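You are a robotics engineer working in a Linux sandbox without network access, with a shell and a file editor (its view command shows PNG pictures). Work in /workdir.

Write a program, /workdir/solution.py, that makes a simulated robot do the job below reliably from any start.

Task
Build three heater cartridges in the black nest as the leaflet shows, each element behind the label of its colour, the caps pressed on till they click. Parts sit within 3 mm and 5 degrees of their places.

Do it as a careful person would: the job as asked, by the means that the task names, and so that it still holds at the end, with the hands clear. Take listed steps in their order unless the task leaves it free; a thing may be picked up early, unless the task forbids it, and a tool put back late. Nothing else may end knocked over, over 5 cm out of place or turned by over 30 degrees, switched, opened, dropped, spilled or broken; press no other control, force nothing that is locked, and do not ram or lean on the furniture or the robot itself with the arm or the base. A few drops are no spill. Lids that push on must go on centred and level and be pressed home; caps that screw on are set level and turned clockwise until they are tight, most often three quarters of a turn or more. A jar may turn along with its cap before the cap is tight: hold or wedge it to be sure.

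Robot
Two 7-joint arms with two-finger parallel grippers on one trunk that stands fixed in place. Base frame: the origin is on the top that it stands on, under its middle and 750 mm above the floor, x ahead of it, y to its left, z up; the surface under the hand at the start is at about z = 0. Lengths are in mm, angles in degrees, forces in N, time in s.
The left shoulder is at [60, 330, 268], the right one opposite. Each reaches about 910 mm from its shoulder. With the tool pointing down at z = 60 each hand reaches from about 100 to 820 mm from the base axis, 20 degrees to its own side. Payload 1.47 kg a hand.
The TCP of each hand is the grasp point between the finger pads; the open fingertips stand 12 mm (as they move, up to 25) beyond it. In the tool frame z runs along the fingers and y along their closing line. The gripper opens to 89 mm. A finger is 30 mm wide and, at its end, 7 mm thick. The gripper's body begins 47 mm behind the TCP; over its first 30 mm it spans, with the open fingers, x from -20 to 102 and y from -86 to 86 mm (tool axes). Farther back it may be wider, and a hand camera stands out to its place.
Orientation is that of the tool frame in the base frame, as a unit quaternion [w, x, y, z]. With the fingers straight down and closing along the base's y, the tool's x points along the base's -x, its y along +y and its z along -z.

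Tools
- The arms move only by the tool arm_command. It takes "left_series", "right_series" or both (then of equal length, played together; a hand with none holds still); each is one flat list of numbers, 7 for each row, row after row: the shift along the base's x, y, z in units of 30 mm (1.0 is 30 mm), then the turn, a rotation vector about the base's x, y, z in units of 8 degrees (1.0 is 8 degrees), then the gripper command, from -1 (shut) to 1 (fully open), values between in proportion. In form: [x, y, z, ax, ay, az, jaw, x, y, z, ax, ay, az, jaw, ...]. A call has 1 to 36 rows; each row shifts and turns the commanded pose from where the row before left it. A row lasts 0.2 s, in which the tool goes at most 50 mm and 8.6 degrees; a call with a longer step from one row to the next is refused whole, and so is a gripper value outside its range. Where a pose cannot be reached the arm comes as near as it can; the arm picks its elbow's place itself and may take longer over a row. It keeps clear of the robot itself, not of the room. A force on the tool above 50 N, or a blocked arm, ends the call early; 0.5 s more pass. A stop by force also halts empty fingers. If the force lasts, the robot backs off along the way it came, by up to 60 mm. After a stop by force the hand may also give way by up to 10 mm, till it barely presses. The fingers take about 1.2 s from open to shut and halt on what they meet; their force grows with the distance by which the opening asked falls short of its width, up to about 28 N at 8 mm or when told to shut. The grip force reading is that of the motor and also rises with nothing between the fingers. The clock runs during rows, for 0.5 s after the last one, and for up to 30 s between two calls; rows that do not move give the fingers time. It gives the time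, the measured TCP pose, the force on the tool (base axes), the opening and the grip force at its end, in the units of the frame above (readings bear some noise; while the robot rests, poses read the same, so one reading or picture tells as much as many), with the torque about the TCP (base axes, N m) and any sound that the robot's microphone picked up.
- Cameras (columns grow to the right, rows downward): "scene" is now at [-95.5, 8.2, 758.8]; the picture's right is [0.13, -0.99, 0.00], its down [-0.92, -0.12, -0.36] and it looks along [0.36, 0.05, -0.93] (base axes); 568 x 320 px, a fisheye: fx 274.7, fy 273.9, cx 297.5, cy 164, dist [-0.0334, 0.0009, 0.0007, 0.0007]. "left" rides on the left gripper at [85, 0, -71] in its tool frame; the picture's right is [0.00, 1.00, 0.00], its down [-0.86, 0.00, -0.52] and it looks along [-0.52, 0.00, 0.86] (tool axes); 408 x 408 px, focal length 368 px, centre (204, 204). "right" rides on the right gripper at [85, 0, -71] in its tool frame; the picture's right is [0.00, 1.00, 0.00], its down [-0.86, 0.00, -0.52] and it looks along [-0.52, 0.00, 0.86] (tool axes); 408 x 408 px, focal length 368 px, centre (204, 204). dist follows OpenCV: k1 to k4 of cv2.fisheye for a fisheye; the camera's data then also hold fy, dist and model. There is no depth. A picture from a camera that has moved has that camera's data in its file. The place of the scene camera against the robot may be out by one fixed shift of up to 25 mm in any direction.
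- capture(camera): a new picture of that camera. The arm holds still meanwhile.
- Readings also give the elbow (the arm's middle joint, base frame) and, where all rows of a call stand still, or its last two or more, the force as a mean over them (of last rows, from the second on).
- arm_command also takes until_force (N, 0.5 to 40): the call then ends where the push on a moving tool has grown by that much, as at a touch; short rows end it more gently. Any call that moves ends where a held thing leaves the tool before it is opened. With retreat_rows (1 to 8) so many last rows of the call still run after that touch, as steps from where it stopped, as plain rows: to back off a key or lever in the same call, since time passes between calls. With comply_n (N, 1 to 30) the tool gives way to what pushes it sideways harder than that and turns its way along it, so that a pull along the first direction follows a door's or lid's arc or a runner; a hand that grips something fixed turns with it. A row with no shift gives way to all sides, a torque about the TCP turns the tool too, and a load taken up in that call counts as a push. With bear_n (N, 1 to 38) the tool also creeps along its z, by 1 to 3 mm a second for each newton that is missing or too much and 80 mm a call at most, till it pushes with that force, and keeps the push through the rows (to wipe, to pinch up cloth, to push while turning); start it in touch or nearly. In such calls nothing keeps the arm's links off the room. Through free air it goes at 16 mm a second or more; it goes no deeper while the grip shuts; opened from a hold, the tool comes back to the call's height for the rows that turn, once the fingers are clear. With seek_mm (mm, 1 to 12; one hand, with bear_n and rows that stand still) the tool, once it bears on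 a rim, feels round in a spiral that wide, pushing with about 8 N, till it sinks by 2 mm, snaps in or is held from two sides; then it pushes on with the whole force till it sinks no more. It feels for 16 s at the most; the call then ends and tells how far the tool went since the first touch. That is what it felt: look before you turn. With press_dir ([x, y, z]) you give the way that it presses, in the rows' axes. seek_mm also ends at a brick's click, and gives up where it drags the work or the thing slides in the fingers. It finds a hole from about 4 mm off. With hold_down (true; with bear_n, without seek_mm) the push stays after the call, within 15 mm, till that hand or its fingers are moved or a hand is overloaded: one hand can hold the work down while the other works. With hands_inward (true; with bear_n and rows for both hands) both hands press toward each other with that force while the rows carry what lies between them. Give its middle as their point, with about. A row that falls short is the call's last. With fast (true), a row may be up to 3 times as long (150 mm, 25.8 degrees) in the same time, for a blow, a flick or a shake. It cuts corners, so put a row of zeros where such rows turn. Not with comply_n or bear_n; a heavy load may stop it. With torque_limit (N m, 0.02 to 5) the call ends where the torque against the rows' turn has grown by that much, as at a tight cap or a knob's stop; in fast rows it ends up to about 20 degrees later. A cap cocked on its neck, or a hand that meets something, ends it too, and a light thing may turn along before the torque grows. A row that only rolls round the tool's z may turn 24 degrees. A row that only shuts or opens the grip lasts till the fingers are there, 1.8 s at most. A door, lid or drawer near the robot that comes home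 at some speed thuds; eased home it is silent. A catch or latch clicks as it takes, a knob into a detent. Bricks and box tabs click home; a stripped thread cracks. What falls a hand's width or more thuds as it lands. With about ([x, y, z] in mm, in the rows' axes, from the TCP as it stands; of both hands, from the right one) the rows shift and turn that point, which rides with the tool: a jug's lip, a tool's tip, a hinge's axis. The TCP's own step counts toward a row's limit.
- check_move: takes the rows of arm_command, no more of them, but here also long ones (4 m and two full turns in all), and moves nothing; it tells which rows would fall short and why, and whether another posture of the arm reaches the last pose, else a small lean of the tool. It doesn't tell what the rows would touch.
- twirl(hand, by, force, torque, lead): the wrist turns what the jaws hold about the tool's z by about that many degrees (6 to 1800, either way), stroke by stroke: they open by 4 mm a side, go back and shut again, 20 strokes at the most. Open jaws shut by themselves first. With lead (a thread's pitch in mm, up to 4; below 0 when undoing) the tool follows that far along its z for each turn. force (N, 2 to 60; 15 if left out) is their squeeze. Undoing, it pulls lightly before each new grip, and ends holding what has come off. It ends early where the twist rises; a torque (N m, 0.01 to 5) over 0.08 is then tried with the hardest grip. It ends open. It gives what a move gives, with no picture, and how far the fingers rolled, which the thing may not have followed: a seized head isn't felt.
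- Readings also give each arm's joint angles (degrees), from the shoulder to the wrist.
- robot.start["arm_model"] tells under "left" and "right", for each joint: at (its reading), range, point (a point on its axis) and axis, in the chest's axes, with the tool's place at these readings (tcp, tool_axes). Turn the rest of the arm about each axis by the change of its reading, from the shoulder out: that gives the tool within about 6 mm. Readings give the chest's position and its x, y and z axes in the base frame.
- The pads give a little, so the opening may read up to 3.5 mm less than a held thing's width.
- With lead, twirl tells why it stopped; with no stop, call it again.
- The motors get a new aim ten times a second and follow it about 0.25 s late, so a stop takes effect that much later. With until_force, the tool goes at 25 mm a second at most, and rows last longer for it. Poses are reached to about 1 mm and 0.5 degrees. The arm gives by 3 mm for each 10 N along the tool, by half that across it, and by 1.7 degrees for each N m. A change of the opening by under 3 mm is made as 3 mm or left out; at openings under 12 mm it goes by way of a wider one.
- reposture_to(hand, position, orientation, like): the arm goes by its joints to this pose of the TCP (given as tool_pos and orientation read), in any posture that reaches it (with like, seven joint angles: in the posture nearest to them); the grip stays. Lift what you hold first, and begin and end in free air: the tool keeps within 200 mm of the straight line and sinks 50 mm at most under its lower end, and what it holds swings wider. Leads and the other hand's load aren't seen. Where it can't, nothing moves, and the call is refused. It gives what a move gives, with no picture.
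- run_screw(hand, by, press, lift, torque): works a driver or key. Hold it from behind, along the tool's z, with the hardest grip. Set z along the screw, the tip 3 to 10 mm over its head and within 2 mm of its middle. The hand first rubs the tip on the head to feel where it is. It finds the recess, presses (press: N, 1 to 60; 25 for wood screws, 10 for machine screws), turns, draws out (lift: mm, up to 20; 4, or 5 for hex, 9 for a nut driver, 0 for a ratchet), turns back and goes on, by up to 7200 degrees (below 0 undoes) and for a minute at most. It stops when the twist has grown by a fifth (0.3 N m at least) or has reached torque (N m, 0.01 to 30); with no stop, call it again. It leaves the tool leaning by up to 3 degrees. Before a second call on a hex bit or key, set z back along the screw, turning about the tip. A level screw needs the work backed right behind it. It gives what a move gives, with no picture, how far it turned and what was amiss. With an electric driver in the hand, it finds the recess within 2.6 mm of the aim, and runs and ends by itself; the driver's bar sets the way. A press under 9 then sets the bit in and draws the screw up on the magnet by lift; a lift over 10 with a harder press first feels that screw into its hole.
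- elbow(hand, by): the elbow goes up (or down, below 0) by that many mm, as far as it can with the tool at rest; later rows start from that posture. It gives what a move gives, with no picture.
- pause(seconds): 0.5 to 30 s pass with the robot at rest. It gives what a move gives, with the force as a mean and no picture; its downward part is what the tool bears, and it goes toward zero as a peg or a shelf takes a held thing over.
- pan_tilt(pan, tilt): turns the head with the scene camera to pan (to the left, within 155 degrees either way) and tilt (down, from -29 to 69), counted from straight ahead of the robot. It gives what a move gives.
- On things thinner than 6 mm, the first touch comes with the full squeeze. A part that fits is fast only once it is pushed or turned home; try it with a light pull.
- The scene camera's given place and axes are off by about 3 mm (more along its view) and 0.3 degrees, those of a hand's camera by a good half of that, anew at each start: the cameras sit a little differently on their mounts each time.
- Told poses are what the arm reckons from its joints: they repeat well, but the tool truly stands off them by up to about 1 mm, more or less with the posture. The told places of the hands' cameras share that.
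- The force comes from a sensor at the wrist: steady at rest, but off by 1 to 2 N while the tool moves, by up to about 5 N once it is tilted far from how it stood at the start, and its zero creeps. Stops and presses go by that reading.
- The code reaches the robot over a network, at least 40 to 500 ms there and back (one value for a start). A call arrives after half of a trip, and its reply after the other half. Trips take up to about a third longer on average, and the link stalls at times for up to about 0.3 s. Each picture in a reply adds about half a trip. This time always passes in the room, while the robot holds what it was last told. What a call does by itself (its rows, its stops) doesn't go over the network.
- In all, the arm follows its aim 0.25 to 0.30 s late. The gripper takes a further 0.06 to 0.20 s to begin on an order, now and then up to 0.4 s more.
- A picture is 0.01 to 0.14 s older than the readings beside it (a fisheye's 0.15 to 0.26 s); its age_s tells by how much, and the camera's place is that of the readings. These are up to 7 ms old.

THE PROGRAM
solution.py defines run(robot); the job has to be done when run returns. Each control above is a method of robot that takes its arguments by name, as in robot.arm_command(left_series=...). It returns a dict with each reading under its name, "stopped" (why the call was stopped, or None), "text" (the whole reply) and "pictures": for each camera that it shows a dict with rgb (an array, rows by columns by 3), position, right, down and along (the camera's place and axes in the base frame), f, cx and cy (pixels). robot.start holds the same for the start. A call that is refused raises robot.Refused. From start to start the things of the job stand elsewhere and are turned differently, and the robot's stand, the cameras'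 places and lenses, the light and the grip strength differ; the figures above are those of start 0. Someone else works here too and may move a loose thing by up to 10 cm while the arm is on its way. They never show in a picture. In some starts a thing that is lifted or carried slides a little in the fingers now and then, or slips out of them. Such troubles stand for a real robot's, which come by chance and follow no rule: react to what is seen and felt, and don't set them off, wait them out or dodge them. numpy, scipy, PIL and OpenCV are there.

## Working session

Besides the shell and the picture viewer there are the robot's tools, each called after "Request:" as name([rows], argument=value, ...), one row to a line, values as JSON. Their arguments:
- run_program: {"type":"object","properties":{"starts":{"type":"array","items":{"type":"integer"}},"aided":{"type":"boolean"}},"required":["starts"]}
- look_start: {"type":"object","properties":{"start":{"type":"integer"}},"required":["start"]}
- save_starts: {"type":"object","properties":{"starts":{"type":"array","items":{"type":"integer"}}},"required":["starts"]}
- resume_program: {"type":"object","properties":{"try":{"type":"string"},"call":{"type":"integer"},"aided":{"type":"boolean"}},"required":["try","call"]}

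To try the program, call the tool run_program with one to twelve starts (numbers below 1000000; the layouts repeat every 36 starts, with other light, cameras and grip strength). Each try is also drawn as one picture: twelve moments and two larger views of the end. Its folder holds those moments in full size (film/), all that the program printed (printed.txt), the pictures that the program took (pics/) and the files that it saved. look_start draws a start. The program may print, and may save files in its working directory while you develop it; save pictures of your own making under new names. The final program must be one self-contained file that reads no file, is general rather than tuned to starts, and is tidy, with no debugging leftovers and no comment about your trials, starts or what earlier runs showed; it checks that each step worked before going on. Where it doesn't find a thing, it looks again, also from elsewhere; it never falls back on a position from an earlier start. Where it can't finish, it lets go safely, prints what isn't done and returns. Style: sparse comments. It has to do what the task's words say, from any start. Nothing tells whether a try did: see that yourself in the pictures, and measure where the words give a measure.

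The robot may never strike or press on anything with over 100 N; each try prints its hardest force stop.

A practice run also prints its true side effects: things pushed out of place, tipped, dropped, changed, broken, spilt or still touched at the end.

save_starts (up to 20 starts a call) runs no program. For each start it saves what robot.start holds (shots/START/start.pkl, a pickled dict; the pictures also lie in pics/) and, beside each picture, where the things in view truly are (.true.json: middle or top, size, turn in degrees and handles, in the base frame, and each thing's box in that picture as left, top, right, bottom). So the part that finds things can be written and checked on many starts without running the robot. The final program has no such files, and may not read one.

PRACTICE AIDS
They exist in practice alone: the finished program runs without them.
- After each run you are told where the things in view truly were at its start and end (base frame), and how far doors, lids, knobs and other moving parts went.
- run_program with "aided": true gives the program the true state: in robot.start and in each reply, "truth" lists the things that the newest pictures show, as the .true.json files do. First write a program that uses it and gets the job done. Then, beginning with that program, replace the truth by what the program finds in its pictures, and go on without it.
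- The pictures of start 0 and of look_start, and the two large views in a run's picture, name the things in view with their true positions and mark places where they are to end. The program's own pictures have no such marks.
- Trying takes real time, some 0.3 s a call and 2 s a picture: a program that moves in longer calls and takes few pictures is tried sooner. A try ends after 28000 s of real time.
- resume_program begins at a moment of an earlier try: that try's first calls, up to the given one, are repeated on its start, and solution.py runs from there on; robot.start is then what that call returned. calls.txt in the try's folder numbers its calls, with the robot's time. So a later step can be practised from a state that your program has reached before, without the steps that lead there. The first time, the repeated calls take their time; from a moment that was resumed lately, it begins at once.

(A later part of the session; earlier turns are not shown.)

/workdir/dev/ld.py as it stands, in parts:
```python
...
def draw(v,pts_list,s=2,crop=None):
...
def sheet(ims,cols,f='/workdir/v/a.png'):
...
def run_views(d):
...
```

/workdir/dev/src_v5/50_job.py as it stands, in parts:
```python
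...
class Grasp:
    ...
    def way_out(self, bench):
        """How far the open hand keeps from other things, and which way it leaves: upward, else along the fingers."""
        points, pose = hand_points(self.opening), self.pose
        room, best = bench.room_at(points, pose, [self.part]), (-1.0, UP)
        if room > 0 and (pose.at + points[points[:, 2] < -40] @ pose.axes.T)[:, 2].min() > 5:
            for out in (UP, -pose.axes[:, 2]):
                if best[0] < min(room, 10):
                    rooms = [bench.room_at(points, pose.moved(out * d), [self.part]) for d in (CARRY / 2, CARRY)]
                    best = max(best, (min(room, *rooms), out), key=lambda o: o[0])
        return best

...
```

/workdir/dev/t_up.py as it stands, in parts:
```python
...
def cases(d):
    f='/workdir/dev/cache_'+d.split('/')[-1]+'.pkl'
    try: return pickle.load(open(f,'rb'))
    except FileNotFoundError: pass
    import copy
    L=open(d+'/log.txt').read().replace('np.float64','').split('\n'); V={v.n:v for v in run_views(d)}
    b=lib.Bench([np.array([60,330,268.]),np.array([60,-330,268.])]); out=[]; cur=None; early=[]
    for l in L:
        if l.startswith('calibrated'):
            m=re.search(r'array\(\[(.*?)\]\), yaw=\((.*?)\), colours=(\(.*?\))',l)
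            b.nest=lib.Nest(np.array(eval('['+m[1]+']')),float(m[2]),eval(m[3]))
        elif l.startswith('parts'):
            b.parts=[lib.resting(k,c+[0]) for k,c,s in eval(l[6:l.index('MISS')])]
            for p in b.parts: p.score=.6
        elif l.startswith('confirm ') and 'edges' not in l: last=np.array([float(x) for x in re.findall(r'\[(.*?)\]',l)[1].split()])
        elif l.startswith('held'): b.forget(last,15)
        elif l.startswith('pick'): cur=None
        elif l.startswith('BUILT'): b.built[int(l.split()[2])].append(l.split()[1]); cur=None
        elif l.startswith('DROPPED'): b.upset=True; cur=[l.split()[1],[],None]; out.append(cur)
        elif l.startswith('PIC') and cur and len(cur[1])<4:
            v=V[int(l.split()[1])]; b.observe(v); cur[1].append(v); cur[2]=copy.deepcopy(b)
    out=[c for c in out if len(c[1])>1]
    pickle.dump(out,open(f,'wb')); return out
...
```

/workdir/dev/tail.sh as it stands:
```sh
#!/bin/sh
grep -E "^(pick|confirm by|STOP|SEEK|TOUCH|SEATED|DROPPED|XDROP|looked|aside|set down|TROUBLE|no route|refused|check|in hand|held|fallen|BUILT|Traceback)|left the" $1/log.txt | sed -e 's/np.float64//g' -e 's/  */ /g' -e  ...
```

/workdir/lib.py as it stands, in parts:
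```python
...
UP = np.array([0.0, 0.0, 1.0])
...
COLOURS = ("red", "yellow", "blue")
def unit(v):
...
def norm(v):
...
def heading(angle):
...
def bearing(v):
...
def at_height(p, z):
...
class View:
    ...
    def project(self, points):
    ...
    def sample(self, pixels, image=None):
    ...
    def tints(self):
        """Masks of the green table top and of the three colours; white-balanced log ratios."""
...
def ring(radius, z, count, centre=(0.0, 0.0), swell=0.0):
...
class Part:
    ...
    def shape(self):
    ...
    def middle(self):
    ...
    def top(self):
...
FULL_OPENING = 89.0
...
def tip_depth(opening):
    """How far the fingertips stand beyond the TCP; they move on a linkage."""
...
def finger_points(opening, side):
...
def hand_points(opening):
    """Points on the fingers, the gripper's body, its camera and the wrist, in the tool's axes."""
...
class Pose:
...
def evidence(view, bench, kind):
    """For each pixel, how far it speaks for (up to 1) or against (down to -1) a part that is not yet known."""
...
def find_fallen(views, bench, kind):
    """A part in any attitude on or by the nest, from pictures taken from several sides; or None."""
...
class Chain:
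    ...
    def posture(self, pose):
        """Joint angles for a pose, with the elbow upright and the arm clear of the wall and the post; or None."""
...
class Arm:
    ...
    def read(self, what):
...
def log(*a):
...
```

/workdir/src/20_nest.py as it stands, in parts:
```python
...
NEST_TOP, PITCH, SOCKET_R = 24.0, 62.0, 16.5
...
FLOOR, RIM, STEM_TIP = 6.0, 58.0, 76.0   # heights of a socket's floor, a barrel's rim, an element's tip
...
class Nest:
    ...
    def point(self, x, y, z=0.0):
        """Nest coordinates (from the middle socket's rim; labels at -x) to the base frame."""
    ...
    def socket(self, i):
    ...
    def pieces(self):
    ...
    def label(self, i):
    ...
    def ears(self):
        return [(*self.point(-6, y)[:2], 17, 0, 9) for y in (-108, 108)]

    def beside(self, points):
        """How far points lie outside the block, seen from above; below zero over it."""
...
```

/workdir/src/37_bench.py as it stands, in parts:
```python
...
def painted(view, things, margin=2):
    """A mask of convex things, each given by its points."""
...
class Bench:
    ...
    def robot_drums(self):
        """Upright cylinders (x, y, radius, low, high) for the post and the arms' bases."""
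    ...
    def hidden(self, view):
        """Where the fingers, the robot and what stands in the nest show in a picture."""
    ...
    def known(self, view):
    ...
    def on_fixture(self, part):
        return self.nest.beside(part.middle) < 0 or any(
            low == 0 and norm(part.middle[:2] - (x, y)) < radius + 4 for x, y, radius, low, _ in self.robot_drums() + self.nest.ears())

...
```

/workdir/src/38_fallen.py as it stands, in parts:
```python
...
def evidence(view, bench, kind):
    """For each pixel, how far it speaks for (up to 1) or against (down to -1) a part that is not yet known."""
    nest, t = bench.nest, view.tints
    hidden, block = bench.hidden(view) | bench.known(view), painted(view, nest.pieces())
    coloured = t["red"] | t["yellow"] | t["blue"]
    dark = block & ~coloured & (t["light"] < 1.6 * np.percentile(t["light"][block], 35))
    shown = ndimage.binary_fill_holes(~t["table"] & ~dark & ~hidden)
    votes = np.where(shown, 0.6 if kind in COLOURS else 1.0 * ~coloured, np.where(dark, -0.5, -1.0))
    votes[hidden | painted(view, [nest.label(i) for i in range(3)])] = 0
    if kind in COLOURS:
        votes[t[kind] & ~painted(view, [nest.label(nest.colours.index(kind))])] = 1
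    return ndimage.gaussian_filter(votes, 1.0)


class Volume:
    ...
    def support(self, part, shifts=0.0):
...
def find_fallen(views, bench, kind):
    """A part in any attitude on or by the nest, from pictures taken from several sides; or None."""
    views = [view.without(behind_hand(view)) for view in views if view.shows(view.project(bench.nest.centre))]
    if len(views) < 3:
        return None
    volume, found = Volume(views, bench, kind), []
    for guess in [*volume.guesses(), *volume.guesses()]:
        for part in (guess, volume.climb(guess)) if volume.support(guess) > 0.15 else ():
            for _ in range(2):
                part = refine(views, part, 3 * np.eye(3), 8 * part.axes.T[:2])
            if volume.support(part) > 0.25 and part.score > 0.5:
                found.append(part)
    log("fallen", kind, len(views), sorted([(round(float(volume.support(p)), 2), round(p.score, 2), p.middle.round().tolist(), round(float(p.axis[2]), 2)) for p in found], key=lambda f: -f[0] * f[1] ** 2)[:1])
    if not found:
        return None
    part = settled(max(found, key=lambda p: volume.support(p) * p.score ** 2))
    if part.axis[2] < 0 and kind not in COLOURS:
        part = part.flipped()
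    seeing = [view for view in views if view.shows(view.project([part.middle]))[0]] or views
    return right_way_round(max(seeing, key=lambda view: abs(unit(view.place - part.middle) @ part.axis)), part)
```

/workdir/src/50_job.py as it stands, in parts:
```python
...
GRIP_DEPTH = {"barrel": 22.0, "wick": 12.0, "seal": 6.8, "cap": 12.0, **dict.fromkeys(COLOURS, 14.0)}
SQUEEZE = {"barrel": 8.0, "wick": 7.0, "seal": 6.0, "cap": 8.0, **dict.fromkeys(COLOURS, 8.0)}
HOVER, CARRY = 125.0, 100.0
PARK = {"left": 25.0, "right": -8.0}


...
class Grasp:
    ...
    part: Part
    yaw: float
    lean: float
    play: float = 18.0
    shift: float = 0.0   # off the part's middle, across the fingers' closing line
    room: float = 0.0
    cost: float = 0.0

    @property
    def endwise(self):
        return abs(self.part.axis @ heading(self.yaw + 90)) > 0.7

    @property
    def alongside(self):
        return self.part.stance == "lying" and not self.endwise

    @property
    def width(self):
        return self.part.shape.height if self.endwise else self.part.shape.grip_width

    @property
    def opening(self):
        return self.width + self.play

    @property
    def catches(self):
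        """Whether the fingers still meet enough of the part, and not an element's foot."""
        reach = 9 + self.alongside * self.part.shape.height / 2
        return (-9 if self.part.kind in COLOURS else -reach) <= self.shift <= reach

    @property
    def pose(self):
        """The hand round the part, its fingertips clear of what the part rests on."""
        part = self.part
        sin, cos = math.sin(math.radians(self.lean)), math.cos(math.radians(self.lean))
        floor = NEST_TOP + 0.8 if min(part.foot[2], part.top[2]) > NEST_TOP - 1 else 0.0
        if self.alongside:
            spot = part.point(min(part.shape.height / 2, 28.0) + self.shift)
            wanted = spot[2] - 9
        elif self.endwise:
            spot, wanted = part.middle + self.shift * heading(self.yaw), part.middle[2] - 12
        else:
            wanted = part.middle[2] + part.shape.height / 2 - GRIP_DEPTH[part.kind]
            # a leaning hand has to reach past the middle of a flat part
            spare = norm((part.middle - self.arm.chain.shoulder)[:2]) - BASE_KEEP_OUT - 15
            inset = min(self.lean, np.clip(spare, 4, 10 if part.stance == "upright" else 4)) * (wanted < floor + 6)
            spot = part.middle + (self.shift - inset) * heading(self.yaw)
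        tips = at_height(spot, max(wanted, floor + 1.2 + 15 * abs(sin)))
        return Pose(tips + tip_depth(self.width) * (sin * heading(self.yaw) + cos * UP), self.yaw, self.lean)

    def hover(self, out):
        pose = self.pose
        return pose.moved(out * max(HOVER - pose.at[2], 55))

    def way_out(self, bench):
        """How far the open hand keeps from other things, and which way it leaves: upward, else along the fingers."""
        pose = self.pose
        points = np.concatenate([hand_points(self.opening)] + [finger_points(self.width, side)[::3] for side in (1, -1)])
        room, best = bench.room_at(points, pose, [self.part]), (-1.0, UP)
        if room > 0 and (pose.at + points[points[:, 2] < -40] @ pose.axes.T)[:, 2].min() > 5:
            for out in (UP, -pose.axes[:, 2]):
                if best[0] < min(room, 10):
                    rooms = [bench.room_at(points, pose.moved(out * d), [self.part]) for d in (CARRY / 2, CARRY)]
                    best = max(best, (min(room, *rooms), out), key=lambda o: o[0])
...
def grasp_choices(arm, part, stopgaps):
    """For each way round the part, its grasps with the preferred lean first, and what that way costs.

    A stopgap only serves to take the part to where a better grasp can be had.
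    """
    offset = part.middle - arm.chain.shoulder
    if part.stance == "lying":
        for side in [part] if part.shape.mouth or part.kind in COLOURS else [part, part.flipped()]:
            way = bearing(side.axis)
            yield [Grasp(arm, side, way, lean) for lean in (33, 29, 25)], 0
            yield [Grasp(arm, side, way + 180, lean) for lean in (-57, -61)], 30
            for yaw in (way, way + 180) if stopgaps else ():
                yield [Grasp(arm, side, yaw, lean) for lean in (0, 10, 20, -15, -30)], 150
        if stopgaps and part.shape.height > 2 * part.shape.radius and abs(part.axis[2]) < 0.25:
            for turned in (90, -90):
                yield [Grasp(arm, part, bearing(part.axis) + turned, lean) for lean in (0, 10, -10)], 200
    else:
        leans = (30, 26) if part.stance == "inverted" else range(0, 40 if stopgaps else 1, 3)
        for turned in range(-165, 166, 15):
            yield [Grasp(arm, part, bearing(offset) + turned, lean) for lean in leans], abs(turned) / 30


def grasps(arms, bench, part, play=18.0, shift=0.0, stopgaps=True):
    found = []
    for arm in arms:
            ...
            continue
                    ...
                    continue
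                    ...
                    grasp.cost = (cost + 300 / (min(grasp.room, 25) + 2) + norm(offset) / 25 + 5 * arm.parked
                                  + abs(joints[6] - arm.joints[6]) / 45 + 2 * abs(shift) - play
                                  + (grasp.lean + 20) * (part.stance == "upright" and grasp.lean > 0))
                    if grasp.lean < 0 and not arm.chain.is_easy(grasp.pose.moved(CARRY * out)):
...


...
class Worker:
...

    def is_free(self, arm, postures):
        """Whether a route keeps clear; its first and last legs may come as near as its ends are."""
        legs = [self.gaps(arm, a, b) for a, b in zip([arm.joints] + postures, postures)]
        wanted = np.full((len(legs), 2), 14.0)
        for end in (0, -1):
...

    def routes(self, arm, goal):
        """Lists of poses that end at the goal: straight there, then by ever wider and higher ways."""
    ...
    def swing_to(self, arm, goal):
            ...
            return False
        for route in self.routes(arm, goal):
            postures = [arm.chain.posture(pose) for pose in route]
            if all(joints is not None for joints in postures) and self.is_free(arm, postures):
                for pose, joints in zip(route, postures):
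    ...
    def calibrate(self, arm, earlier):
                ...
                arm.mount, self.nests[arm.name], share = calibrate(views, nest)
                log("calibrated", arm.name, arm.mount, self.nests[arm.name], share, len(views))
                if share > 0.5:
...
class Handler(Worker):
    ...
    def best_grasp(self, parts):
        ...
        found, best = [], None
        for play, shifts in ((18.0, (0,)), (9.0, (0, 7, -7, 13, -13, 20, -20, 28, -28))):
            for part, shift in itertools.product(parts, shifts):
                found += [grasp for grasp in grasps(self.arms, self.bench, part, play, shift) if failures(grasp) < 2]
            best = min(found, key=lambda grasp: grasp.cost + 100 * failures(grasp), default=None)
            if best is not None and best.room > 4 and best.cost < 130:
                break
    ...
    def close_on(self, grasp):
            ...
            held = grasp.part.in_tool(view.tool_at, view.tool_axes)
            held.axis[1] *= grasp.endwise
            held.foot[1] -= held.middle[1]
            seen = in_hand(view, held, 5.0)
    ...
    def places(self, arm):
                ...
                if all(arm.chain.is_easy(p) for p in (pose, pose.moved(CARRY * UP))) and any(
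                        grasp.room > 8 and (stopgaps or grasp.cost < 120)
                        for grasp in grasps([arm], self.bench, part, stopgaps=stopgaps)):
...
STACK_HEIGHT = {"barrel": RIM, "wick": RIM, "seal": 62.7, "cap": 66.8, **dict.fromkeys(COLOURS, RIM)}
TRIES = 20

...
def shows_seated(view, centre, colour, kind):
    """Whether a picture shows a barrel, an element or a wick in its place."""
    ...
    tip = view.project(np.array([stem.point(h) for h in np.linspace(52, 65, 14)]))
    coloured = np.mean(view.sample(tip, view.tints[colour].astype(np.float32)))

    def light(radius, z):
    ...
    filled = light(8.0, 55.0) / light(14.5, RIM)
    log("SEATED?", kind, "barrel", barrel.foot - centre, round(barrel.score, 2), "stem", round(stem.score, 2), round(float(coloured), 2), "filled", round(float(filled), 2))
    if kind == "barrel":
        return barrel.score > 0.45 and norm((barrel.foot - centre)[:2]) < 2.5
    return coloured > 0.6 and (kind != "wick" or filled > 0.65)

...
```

```bash
cd /workdir; sh dev/tail.sh runs/020_start3 1000 150 | grep -vE "^(looked|refused|held|in hand|set down)" | awk '/XDROP (red|yellow|blue)/{f=1} f' | head -42; echo; sh dev/tail.sh runs/020_start16 1000 150 | awk '/XDROP cap/{f=1} f' | grep -vE "^(refused|held|in hand|set down|looked)" | head -30
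```

```text
XDROP red down 2
DROPPED red [296.5 31.9 99.1]
SEATED? red barrel [ 0. 0.0 -18. ] 0.7 stem 0.5 1.0 filled 0.3
BUILT red 2
pick yellow upright [454.4 133.1 0. ] left -26.5 0 cost 10.7
STOP yellow [ 1.4 -5.1 57.8] tips 109.3
SEEK yellow [ 3.6 -5.7 56.9] tips 108.4
SEEK yellow [ 5.4 -6.8 55.6] tips 107.1
aside Pose(at=array([189.7, -69.2, 76.4]), yaw=-72.0, lean=-0.2) upright [189.7 -69.4 33. ]
pick yellow upright [189.7 -69.4 0. ] left -72.0 0 cost 9.9
STOP yellow [ 4.6 -7.8 71.1] tips 123.1
SEEK yellow [ 5.5 -9.2 69.5] tips 121.5
SEEK yellow [ 6.2 -8.8 68.8] tips 120.8
aside Pose(at=array([381.5, 60.2 , 77.1 ]), yaw=-40.0, lean=-0.2) upright [381.7 60.0 33. ]
pick yellow upright [381.7 60.0 0. ] left -40.0 0 cost 9.9
confirm by edges yellow [381.7 60.0 0. ] [376.6 58.8 0. ] 0.2 2284 []
pick yellow upright [365.7 73.1 0. ] left -40.0 0 cost 9.0
STOP yellow [ 5.8 -7.2 70.9] tips 122.5
SEEK yellow [ 7.2 -7.5 69.7] tips 121.3
SEEK yellow [ 7.7 -8.2 69.3 ] tips 120.8
aside Pose(at=array([189.5, -68.7, 76.5]), yaw=-72.0, lean=-0.1) upright [189.7 -69.4 33. ]
pick yellow upright [189.7 -69.4 0. ] left -72.0 0 cost 9.9
confirm by edges yellow [189.7 -69.4 0. ] [184.5 -66.1 0. ] 0.1 2300 []
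pick yellow upright [182.0 -47.9 0. ] left -72.1 0 cost 10.4
STOP yellow [ 5.1 -7.7 71.4] tips 123.5
SEEK yellow [ 5.4 -9.2 69.6] tips 121.7
SEEK yellow [ 3.3 -10.9 69.2] tips 121.3
aside Pose(at=array([200.4, 42.0, 77.1]), yaw=-64.0, lean=-0.0) upright [200.2 42.3 33. ]
pick yellow upright [200.2 42.3 0. ] left -64.0 0 cost 5.9
confirm by edges yellow [200.2 42.3 0. ] [193.5 45.8 0. ] 0.1 2296 []
pick yellow upright [189.3 63.6 0. ] left -64.1 0 cost 6.1
STOP yellow [ 4.8 -7.2 71.6] tips 123.6
SEEK yellow [ 5.4 -9.1 70.5] tips 122.5
SEEK yellow [ 5.6 -9.0 69.8] tips 121.8
aside Pose(at=array([189.8, -69.5 , 76.9]), yaw=-72.0, lean=-0.1) upright [189.7 -69.4 33. ]
pick yellow upright [189.7 -69.4 0. ] right 63.5 0 cost 10.0
confirm by edges yellow [189.7 -69.4 0. ] [188.1 -62.6 0. ] 0.1 2298 []
pick yellow upright [183.6 -49.5 0. ] right 66.2 0 cost 5.3
STOP yellow [ 1.9 2.9 64.2] tips 116.1
SEEK yellow [ 4.0 5.8 63.4] tips 115.3
SEEK yellow [ 5.8 6.2 63.2] tips 115.1
aside Pose(at=array([381.7, -59.9 , 76.8]), yaw=85.0, lean=-0.1) upright [381.7 -60.0 33. ]

XDROP cap down 0
DROPPED cap [296.8 57.6 92.0]
TOUCH 62.6
pick cap upright [ 402.3 -135.2 0. ] right 29.6 0 cost 10.0
STOP cap [ 0.0 0.2 60.3] tips 64.7
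STOP cap [ 1.1 1.1 51.2] tips 55.6
TOUCH 67.9
BUILT cap 0
pick cap inverted [251.2 -9.9 16. ] right 224.1 26 cost 26.9
aside Pose(at=array([256.7, -76.7, 26.1]), yaw=146.0, lean=-64.1) lying [239.0 -64.8 19.4 ]
pick cap lying [245.6 -69.2 19.4 ] right 146.0 33 cost 9.3
confirm by edges cap [245.6 -69.2 19.4 ] [249.6 -65.1 19.4 ] 0.0 6815 []
pick cap inverted [216.7 -47.5 16. ] right 1.0 30 cost 8.5
aside Pose(at=array([ 290.4, -106.8, 27.2]), yaw=138.0, lean=-59.9) lying [274.2 -92.2 19.4 ]
pick cap lying [280.1 -97.6 19.4 ] right 138.0 33 cost 8.5
confirm by edges cap [280.1 -97.6 19.4 ] [281.9 -98.1 19.4 ] 0.0 6843 []
pick cap inverted [252.5 -75.6 16. ] right 22.9 30 cost 7.5
aside Pose(at=array([ 291.1, -107.6, 27.3]), yaw=-50.0, lean=-59.8) lying [ 305.2 -124.4 19.4 ]
pick cap lying [ 300.0 -118.2 19.4 ] right -50.0 33 cost 8.6
confirm by edges cap [ 300.0 -118.2 19.4 ] [ 297.4 -121.9 19.4 ] 0.1 7026 []
pick cap inverted [ 318.2 -145.8 16. ] right 35.5 30 cost 6.7
aside Pose(at=array([ 341.6, -113.8, 27.2]), yaw=85.0, lean=-60.1) lying [343.5 -92.2 19.4 ]
pick cap lying [ 342.8 -100.2 19.4 ] right 85.0 25 cost 26.9
confirm by edges cap [ 342.8 -100.2 19.4 ] [339.8 -95.1 19.4 ] 0.0 6963 []
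pick cap inverted [343.8 -64.9 16. ] right 43.0 30 cost 9.4
aside Pose(at=array([ 411.3, -128.9, 27.2]), yaw=77.0, lean=-59.9) lying [ 416.2 -107.5 19.4 ]
pick cap lying [ 414.4 -115.3 19.4 ] right 77.0 33 cost 12.6
aside Pose(at=array([380.8, -71.1, 20.6]), yaw=85.0, lean=-56.9) upright [381.8 -60.1 8. ]
pick cap upright [381.8 -60.1 0. ] right 40.0 0 cost 13.0
XDROP cap down 1
```

```bash
cd /workdir; awk '/XDROP red down/{c=7} c>0{print; c--}' runs/020_start3/log.txt | cut -c1-150; grep -h "^SEATED? \(red\|yellow\|blue\|wick\)" runs/01[78]*/log.txt runs/020*/log.txt | awk '{print $2=="wick"?"w":"e", $(NF-3), $(NF-2), $NF}' | sort | awk '{k=$1" "substr($2,1,3); n[k]++} END{for(k in n) print k, n[k]}' | sort | tr '\n' ';'; cd dev; cat > t_v.py <<'E'
from ld import *
ims=[]
for a in sys.argv[2:]:
    d,ns=a.split(':'); V={v.n:v for v in run_views('/workdir/runs/'+d)}
    ims+=[draw(V[int(n)],[],1) for n in ns.split(',')]
sheet(ims,int(sys.argv[1]))
E
n=$(awk '/XDROP red down/{f=1} f&&/^PIC/{print $2; exit}' ../runs/020_start3/log.txt); m=$(tac ../runs/020_start16/log.txt | awk '/^PIC/{n=$2} /^DROPPED/{print n; exit}'); echo $n $m; python3 t_v.py 4 020_start3:$n,$((n+3)),$((n+4)),$((n+8)) 020_start16:$m,$((m+1)),$((m+2)),$((m+4)); tac ../runs/020_start16/log.txt | awk '{print} /^XDROP/{exit}' | tac | grep -E "^(XDROP|DROP|fallen|TOUCH|pick)" | head
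```

```text
XDROP red down 2
DROPPED red [296.53  31.96  99.14]
left at [296.5  32.5 142.9] err [0.03 0.23 0.24] F [-0.6, 0.7, 0.5] w 19.4 0.1 t 1531.5 gap 682 
PIC 251 left
SEATED? red barrel [  0.     0.01 -18.  ] 0.78 stem 0.54 1.0 filled 0.37
BUILT red 2
pick yellow upright [454.41 133.1    0.  ] left -26.53 0 cost 10.76
e 0.3 1;e 0.4 3;e 0.5 2;e 0.7 2;e 0.8 15;e 0.9 61;e 1.0 14;w 0.2 2;w 0.3 1;w 0.6 3;w 0.7 14;w 0.8 22;w 0.9 44;w 1.0 11;251 187
XDROP cap down 1
DROPPED cap [297.27 120.1   92.35]
TOUCH 62.51
fallen cap 3 []
fallen cap 6 []
pick cap upright [ 151.48 -102.22    0.  ] right 68.15 9 cost 35.5
DROPPED cap [217.12 -97.77  22.11]
fallen cap 4 []
pick cap upright [ 218.02 -100.19    0.  ] right 55.52 0 cost 11.25
TOUCH 67.81
```

View /workdir/v/a.png

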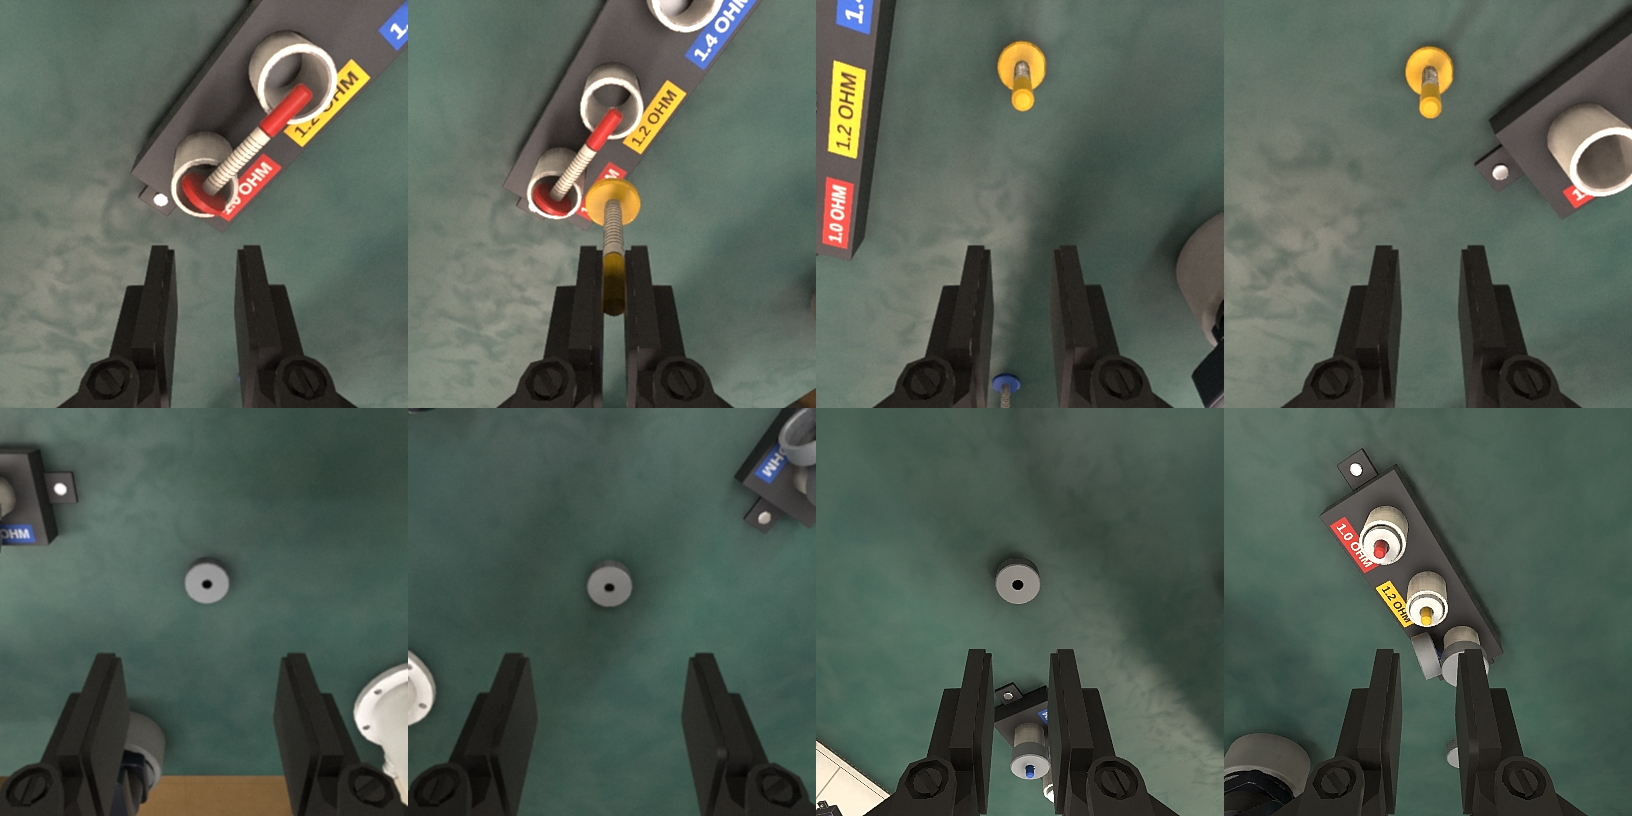

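```bash
cd /workdir; awk '/^pick cap inverted/{c=22} c>0{print; c--}' runs/020_start16/log.txt | grep -vE "^(swing|PIC|mouth|refused)" | sed -e 's/np.float64//g' -e 's/  */ /g' | cut -c1-170 | head -17; for d in runs/018* runs/019* runs/020*; do grep -A22 "^aside.*lying.* 19.[34]" $d/log.txt | grep -E "^(aside|set down|confirm)" | awk -v d=$d '{printf "%s ", ($1=="aside"? "\n" d " " : ($1=="set"? $4 : ($2=="by"?"FELL":"ok")))}'; done; echo; cd dev; cat > t_ev.py <<'E'
from t_up import *
d='/workdir/runs/'+sys.argv[1]; k=int(sys.argv[2])
kind,views,b=cases(d)[k]; print(kind,[v.n for v in views])
lib.log=print
print(lib.find_fallen(views,b,kind))
ims=[]
for v in views:
    e=lib.evidence(v,b,kind); ims+=[draw(v,[],1),np.dstack([(127+127*e).astype(np.uint8)]*3)]
sheet(ims,4)
E
sed -i 's/len(cur\[1\])<4/len(cur[1])<6/' t_up.py; python3 t_ev.py 020_start16 -2
```

```text
pick cap inverted [251.25 -9.92 16. ] right 224.16 26 cost 26.91
right at [248.6 -12.4 115. ] err [-0.17 -0.07 -0.33] F [-0.4, -0.4, 0.7] w 19.1 0.1 t 981.3 gap 70 
confirm cap [251.25 -9.92 16. ] [251.39 -9.26 16. ] inverted 0.75
right at [246.9 -13.9 124.5] err [ 0.23 -0.06 -0.5 ] F [-0.7, -0.4, 0.5] w 57.1 0.2 t 983.2 gap 57 
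right at [246.7 -13.3 29.5] err [0.03 0.54 0.06] F [-0.6, -0.6, 0.6] w 57.1 0.0 t 987.6 gap 153 
right at [246.3 -13.6 29.6] err [-0.37 0.24 0.16] F [-1.2, -0.3, 0.7] w 38.4 27.5 t 989.7 gap 153 
held [-0.19 0. 14.99] [ 0.44 -0. 0.9 ] seen [-0.49 -0.29 0. ] 0.69
right at [246.6 -13.7 129.6] err [-0.07 0.14 0.16] F [-0.9, -0.4, 0.7] w 38.4 26.7 t 991.8 gap 54 
aside Pose(at=array([256.79, -76.78, 26.11]), yaw=146.0, lean=-64.13221349740937) lying [239.04 -64.81 19.4 ]
right at [256.6 -76.7 126.5] err [-0.19 0.08 0.39] F [-0.5, -0.1, -0.2] w 38.4 27.3 t 994.8 gap 126 
right at [256.7 -76.8 50.6] err [-0.09 -0.02 -0.51] F [-0.5, 0.3, -0.1] w 38.4 27.0 t 998.5 gap 146 
right at [256.9 -76.7 26.5] err [0.11 0.08 6.39] F [-0.1, -0.6, 1.3] w 38.4 27.3 t 1001.5 gap 151 stopped in row 12 (right hand): the force on the tool changed by as much
set down at 0.39
right at [256.9 -76.7 26.4] err [ 0. 0. -0.1] F [-0.3, 0.2, 0.2] w 50.8 0.1 t 1002.8 gap 151 
right at [256.7 -76.8 125.3] err [-0.2 -0.1 0.3] F [-0.3, 0.3, 0.0] w 50.8 0.1 t 1004.5 gap 125 
pick cap lying [245.67 -69.28 19.4 ] right 146.0 33 cost 9.32
pick cap inverted [216.7 -47.54 16. ] right 1.0 30 cost 8.53

runs/018_start0  1.52 FELL ok 
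runs/018_start0  
runs/018_start0  1.92 
runs/018_start0  0.33 ok 
runs/018_start0  -0.37 FELL 
runs/018_start0  -0.1 ok 
runs/018_start0  
runs/019_start30  -0.13 FELL 
runs/020_start16  0.39 FELL 
runs/020_start16  0.16 FELL 
runs/020_start16  -0.14 FELL 
runs/020_start16  -0.55 FELL 
runs/020_start16  -0.67 ok 
runs/020_start16  
runs/020_start35  -0.1 ok 
runs/020_start35  
runs/020_start6  -0.54 ok 
cap [139, 140, 141, 142, 143, 144]
fallen cap 6 []
None
```

View /workdir/v/a.png

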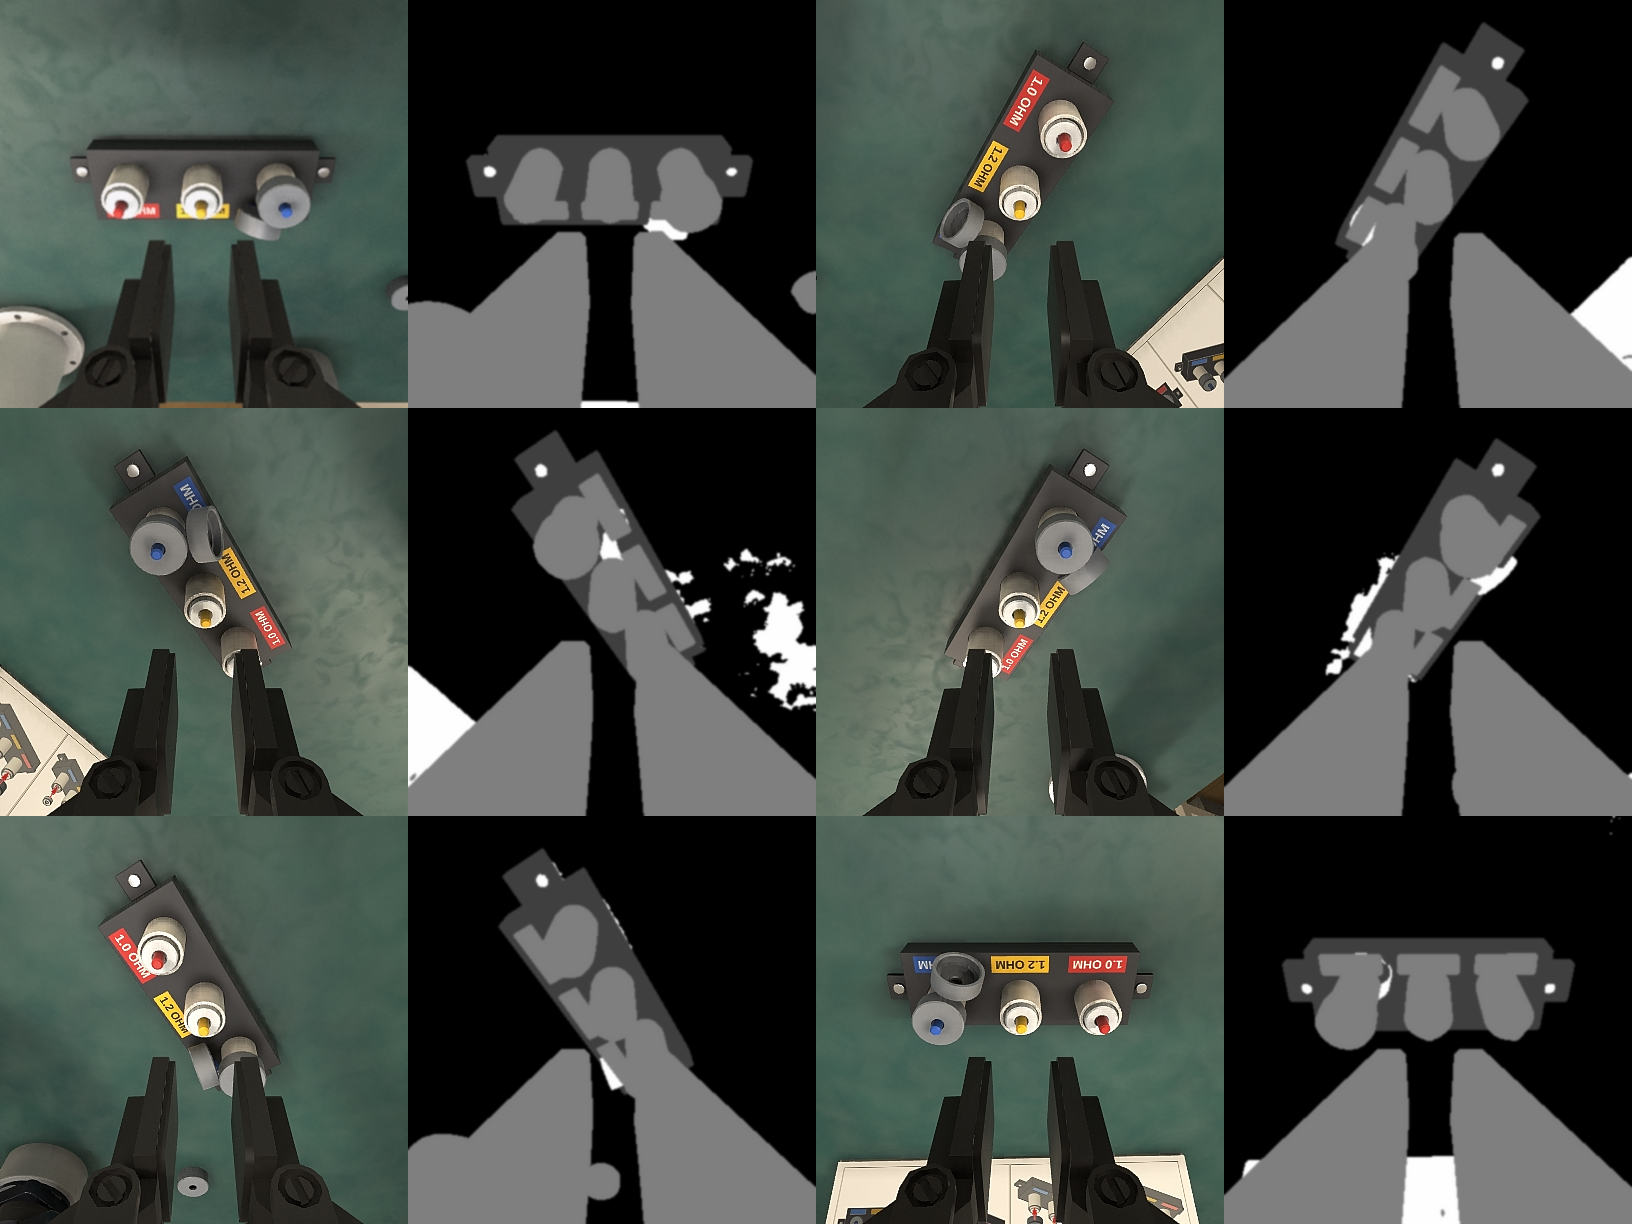

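```bash
cd /workdir; python3 - <<'E'
p='src/38_fallen.py'; s=open(p).read()
a=s.index('    hidden, block = bench'); b=s.index('    return ndimage.gaussian_filter(votes')
s=s[:a]+'''    hidden, block = bench.hidden(view) | bench.known(view), painted(view, nest.pieces())
    coloured = t["red"] | t["yellow"] | t["blue"]
    labels = {c: painted(view, [nest.label(i)]) for i, c in enumerate(nest.colours)}
    printed = np.any([ndimage.binary_dilation(t[c], iterations=3) & area for c, area in labels.items()], axis=0)
    covered = np.any([ndimage.binary_erosion(area, iterations=4) for area in labels.values()], axis=0) & ~printed
    dark = block & ~coloured & ~covered & (t["light"] < 1.5 * np.percentile(t["light"][block], 35))
    shown = ndimage.binary_fill_holes(~t["table"] & ~dark & ~printed & ~hidden)
    votes = np.where(shown, 0.6 if kind in COLOURS else 1.0 * ~coloured, np.where(dark | printed, -0.3, -1.0)) * ~hidden
    if kind in COLOURS:
        votes[t[kind]] = ~labels[kind][t[kind]]
'''+s[b:]
s=s.replace("if volume.support(guess) > 0.15 else ()","if volume.support(guess) > 0.1 else ()").replace("volume.support(part) > 0.25 and","volume.support(part) > 0.15 and")
open(p,'w').write(s)

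p='src/20_nest.py'; s=open(p).read()
s=s.replace("return [(*self.point(-6, y)[:2], 17, 0, 9) for y in (-108, 108)]","return [(*self.point(-6, y)[:2], radius, 0, high) for y in (-108, 108) for radius, high in ((18, 6), (5, 9))]")
open(p,'w').write(s)

p='src/37_bench.py'; s=open(p).read()
s=s.replace('''        return self.nest.beside(part.middle) < 0 or any(
            low == 0 and norm(part.middle[:2] - (x, y)) < radius + 4 for x, y, radius, low, _ in self.robot_drums() + self.nest.ears())''','''        return self.nest.beside(part.middle) < 0 or any(
            low == 0 and norm(part.middle[:2] - (x, y)) < radius + 2 for x, y, radius, low, _ in self.robot_drums() + self.nest.ears())''')
open(p,'w').write(s)

p='src/50_job.py'; s=open(p).read()
a=s.index('    @property\n    def endwise'); b=s.index('    def hover(self')
s=s[:a]+'''    @property
    def endwise(self):
        return abs(self.part.axis @ heading(self.yaw + 90)) > 0.7

    @property
    def alongside(self):
        return abs(self.part.axis[2]) < STEEP and not self.endwise

    @property
    def width(self):
        return self.part.shape.height if self.endwise else self.part.shape.grip_width

    @property
    def opening(self):
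        return min(self.width + self.play, FULL_OPENING)

    @property
    def catches(self):
        """Whether the fingers meet enough of the part, and not an element's foot."""
        part = self.part
        if self.alongside or self.endwise:
            reach = 9 + self.alongside * part.shape.height / 2
            return (-9 if part.kind in COLOURS else -reach) <= self.shift <= reach
        high = part.middle + (part.shape.height / 2 - 3.5) * UP
        x, _, z = (high - self.pose.at) @ self.pose.axes
        return abs(self.shift) < 9 and z < tip_depth(self.width) and abs(x) < 24 + part.shape.height / 2

    @property
    def pose(self):
        """The hand round the part, its fingertips clear of what the part rests on."""
        part = self.part
        sin, cos = math.sin(math.radians(self.lean)), math.cos(math.radians(self.lean))
        floor = NEST_TOP + 0.8 if min(part.foot[2], part.top[2]) > NEST_TOP - 1 else 0.0
        if self.alongside:
            spot = part.point(min(part.shape.height / 2, 28.0) + self.shift)
            wanted = spot[2] - 9
        elif self.endwise:
            spot, wanted = part.middle + self.shift * heading(self.yaw), part.middle[2] - 12
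        else:
            above = part.shape.height / 2 - GRIP_DEPTH[part.kind]
            spot, wanted = part.middle + max(above + 5, 0) * part.axis / part.axis[2], part.middle[2] + above
            # a leaning hand has to reach past the middle of a flat part
            inset = min(self.lean, 10 if part.axis[2] > 0 else 4) * (wanted < floor + 6)
            spot = spot + (self.shift - inset) * heading(self.yaw)
        tips = at_height(spot, max(wanted, floor + 1.2 + 15 * abs(sin)))
        return Pose(tips + tip_depth(self.width) * (sin * heading(self.yaw) + cos * UP), self.yaw, self.lean)

'''+s[b:]
s=s.replace('''        pose = self.pose
        points = np.concatenate([hand_points(self.opening)] + [finger_points(self.width, side)[::3] for side in (1, -1)])
''','''        points, pose = hand_points(self.opening), self.pose
        if bench.nest.beside(self.part.middle) < 45:
            points = np.concatenate([points, finger_points(self.width, 1), finger_points(self.width, -1)])
''')
s=s.replace("HOVER, CARRY = 125.0, 100.0\n","HOVER, CARRY = 125.0, 100.0\nSTEEP = 0.87   # a part whose axis rises more steeply is taken like a standing one\n")
s=s.replace('''    if part.stance == "lying":
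        for side in''','''    if abs(part.axis[2]) < STEEP:
        for side in''')
s=s.replace('''        leans = (30, 26) if part.stance == "inverted" else range(0, 40 if stopgaps else 1, 3)
        for turned in range(-165, 166, 15):
            yield [Grasp(arm, part, bearing(offset) + turned, lean) for lean in leans], abs(turned) / 30
''','''        leans = range(0, 40 if stopgaps else 1, 3)
        for turned in range(-165, 166, 15):
            yaw = bearing(offset) + turned
            cost = abs(turned) / 30 + 100 * abs(part.axis @ heading(yaw + 90))
            if part.axis[2] < 0:
                yield [Grasp(arm, part, yaw, lean) for lean in (30, 26)], cost
            yield [Grasp(arm, part, yaw, lean) for lean in leans if stopgaps or part.axis[2] > 0], cost + 150 * (part.axis[2] < 0)
''')
s=s.replace("+ 2 * abs(shift) - play\n","+ 2 * abs(shift) + abs(play - 18) / 2\n")
s=s.replace('''        for play, shifts in ((18.0, (0,)), (9.0, (0, 7, -7, 13, -13, 20, -20, 28, -28))):
            for part, shift in itertools.product(parts, shifts):''','''        for plays, shifts in (((18,), (0,)), ((9, 36), (0, 3, 7, -7)), ((9,), (13, -13, 20, -20, 28, -28))):
            for part, play, shift in itertools.product(parts, plays, shifts):''')
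s=s.replace("best.room > 4 and best.cost < 130","best.room > 4 and best.cost < 150").replace("grasp.cost < 120","grasp.cost < 140")
s=s.replace('''        if part.stance == "lying":
            grasp.yaw +=''','''        if abs(part.axis[2]) < STEEP:
            grasp.yaw +=''')
s=s.replace('''            held.axis[1] *= grasp.endwise
''','''            held.axis = unit(held.axis * (1, grasp.endwise, 1))
''')
s=s.replace('''    def is_free(self, arm, postures):''','''    def is_free(self, arm, postures, margin):''').replace("np.full((len(legs), 2), 14.0)","np.full((len(legs), 2), (margin, 14.0))")
s=s.replace('''        for route in self.routes(arm, goal):
            postures = [arm.chain.posture(pose) for pose in route]
            if all(joints is not None for joints in postures) and self.is_free(arm, postures):''','''        for margin, route in itertools.product((14.0, 5.0), self.routes(arm, goal)):
            postures = [arm.chain.posture(pose) for pose in route]
            if all(joints is not None for joints in postures) and self.is_free(arm, postures, margin):''')
s=s.replace('''    coloured = np.mean(view.sample(tip, view.tints[colour].astype(np.float32)))
''','''    rim = view.project(at_height(barrel.foot, RIM) + ring(14.5, 0.0, 36).points)
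    coloured, across = (np.mean(view.sample(pixels, view.tints[colour].astype(np.float32))) for pixels in (tip, rim))
''')
s=s.replace('''"filled", round(float(filled), 2))
    if kind == "barrel":
        return barrel.score > 0.45 and norm((barrel.foot - centre)[:2]) < 2.5
    return coloured > 0.6 and (kind != "wick" or filled > 0.65)''','''"across", round(float(across), 2), "filled", round(float(filled), 2))
    if barrel.score < 0.45 or norm((barrel.foot - centre)[:2]) > 2.5:
        return False
    return kind == "barrel" or (coloured > 0.6 and across < 0.15 and (kind != "wick" or filled > 0.65))''')
s=s.replace("TRIES = 20","TRIES = 24")
open(p,'w').write(s)
E
sh mk.sh; grep -h "^SEATED? \(red\|yellow\|blue\|wick\)" runs/01[78]*/log.txt runs/020*/log.txt | sed 's/.*\] //' | awk '{print substr($1,1,3)}' | sort | uniq -c | tr '\n' ';'; cd dev; python3 t_ev.py 020_start16 -2;  python3 t_up.py 34 35 1 6 11 28 16 33 27 30 7 3; cat > t_seat.py <<'E'
from t_up import *
def one(d):
    L=open(d+'/log.txt').read().replace('np.float64','').split('\n'); V={v.n:v for v in run_views(d)}; N={}; out=[]
    for k,l in enumerate(L):
        if l.startswith('calibrated'):
            m=re.search(r'array\(\[(.*?)\]\), yaw=\((.*?)\), colours=(\(.*?\))',l)
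            N[l.split()[1]]=lib.Nest(np.array(eval('['+m[1]+']')),float(m[2]),eval(m[3]))
        elif l.startswith('PIC'): v=V[int(l.split()[1])]
        elif l.startswith('SEATED') and L[k+1].startswith('BUILT') and 'barrel barrel' not in l:
            i=int(L[k+1].split()[2]); n=N[v.camera]; got=[]
            lib.log=lambda *a:got.append(a)
            ok=lib.shows_seated(v,n.socket(i),n.colours[i],l.split()[1]); a=got[-1]
            out.append((d[-11:],v.n,bool(ok),a[4],a[9],round(lib.norm(a[3][:2]),1)))
    return out
R=sum(Pool(2).map(one,sorted(glob.glob('/workdir/runs/018*')+glob.glob('/workdir/runs/020*'))),[])
print(len(R),[r for r in R if not r[2]],sorted(r[3] for r in R)[:6],sorted(r[4] for r in R)[-6:],sorted(r[5] for r in R)[-6:])
E
python3 t_seat.py
```

```text
      2 0.4;     14 0.5;     92 0.6;     74 0.7;     13 0.8;cap [139, 140, 141, 142, 143, 144]
fallen cap 6 [(0.46, 0.71, [269.0, 73.0, 44.0], 0.24)]
mouth cap lying 0.64 1.74
Part(kind='cap', foot=array([261.04,  74.72,  46.6 ]), axis=array([ 0.94, -0.25, -0.24]), score=0.7104169199902723, squash=0.0)
start34 n[43, 44, 45, 46] red 15s [277. 104.  57.] ax1.00 e0.75 left yaw -46 lean 0 sh 0 play 18 room 17.5 cost 31 0s
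start34 n[92, 93, 94, 95] yellow 15s [280.  44.  57.] ax1.00 e0.74 left yaw -52 lean 0 sh 0 play 18 room 17.5 cost 33 0s

_start1 n[52, 53, 54, 55] red 14s [278.  55.  57.] ax1.00 e0.76 left yaw -52 lean 0 sh 0 play 18 room 17.5 cost 33 0s
_start6 n[64, 65, 66, 67] red 15s [275. 150.  57.] ax1.00 e0.68 left yaw -40 lean 0 sh 0 play 18 room 17.5 cost 30 0s
start11 n[28, 29, 30] barrel 5s [117. -46.  26.] ax-1.00 e0.67 right yaw 4 lean 30 sh 0 play 18 room 20.4 cost 31 4s
start11 n[53, 54, 55, 56] yellow 14s [142.  49.  20.] ax-0.53 e0.76 left yaw 160 lean 10 sh 20 play 9 room 6.9 cost 241 2s
start28 n[21, 22, 23, 24] barrel 6s [245. 110.  50.] ax1.00 e0.89 left yaw -50 lean 0 sh 0 play 18 room 30.0 cost 26 0s

start33 n[21, 22, 23, 24] barrel 4s [389.  95.  16.] ax0.00 e1.00 left yaw -42 lean 25 sh 0 play 18 room 6.7 cost 54 0s


_start7 n[25, 26, 27, 28] barrel 6s [275.  88.  54.] ax0.84 e0.83 left yaw -95 lean 33 sh 0 play 18 room 12.9 cost 36 0s

124 [] [0.51, 0.57, 0.57, 0.58, 0.58, 0.58] [0.09, 0.09, 0.09, 0.09, 0.1, 0.1] [1.7, 1.8, 1.8, 1.9, 1.9, 2.1]
```

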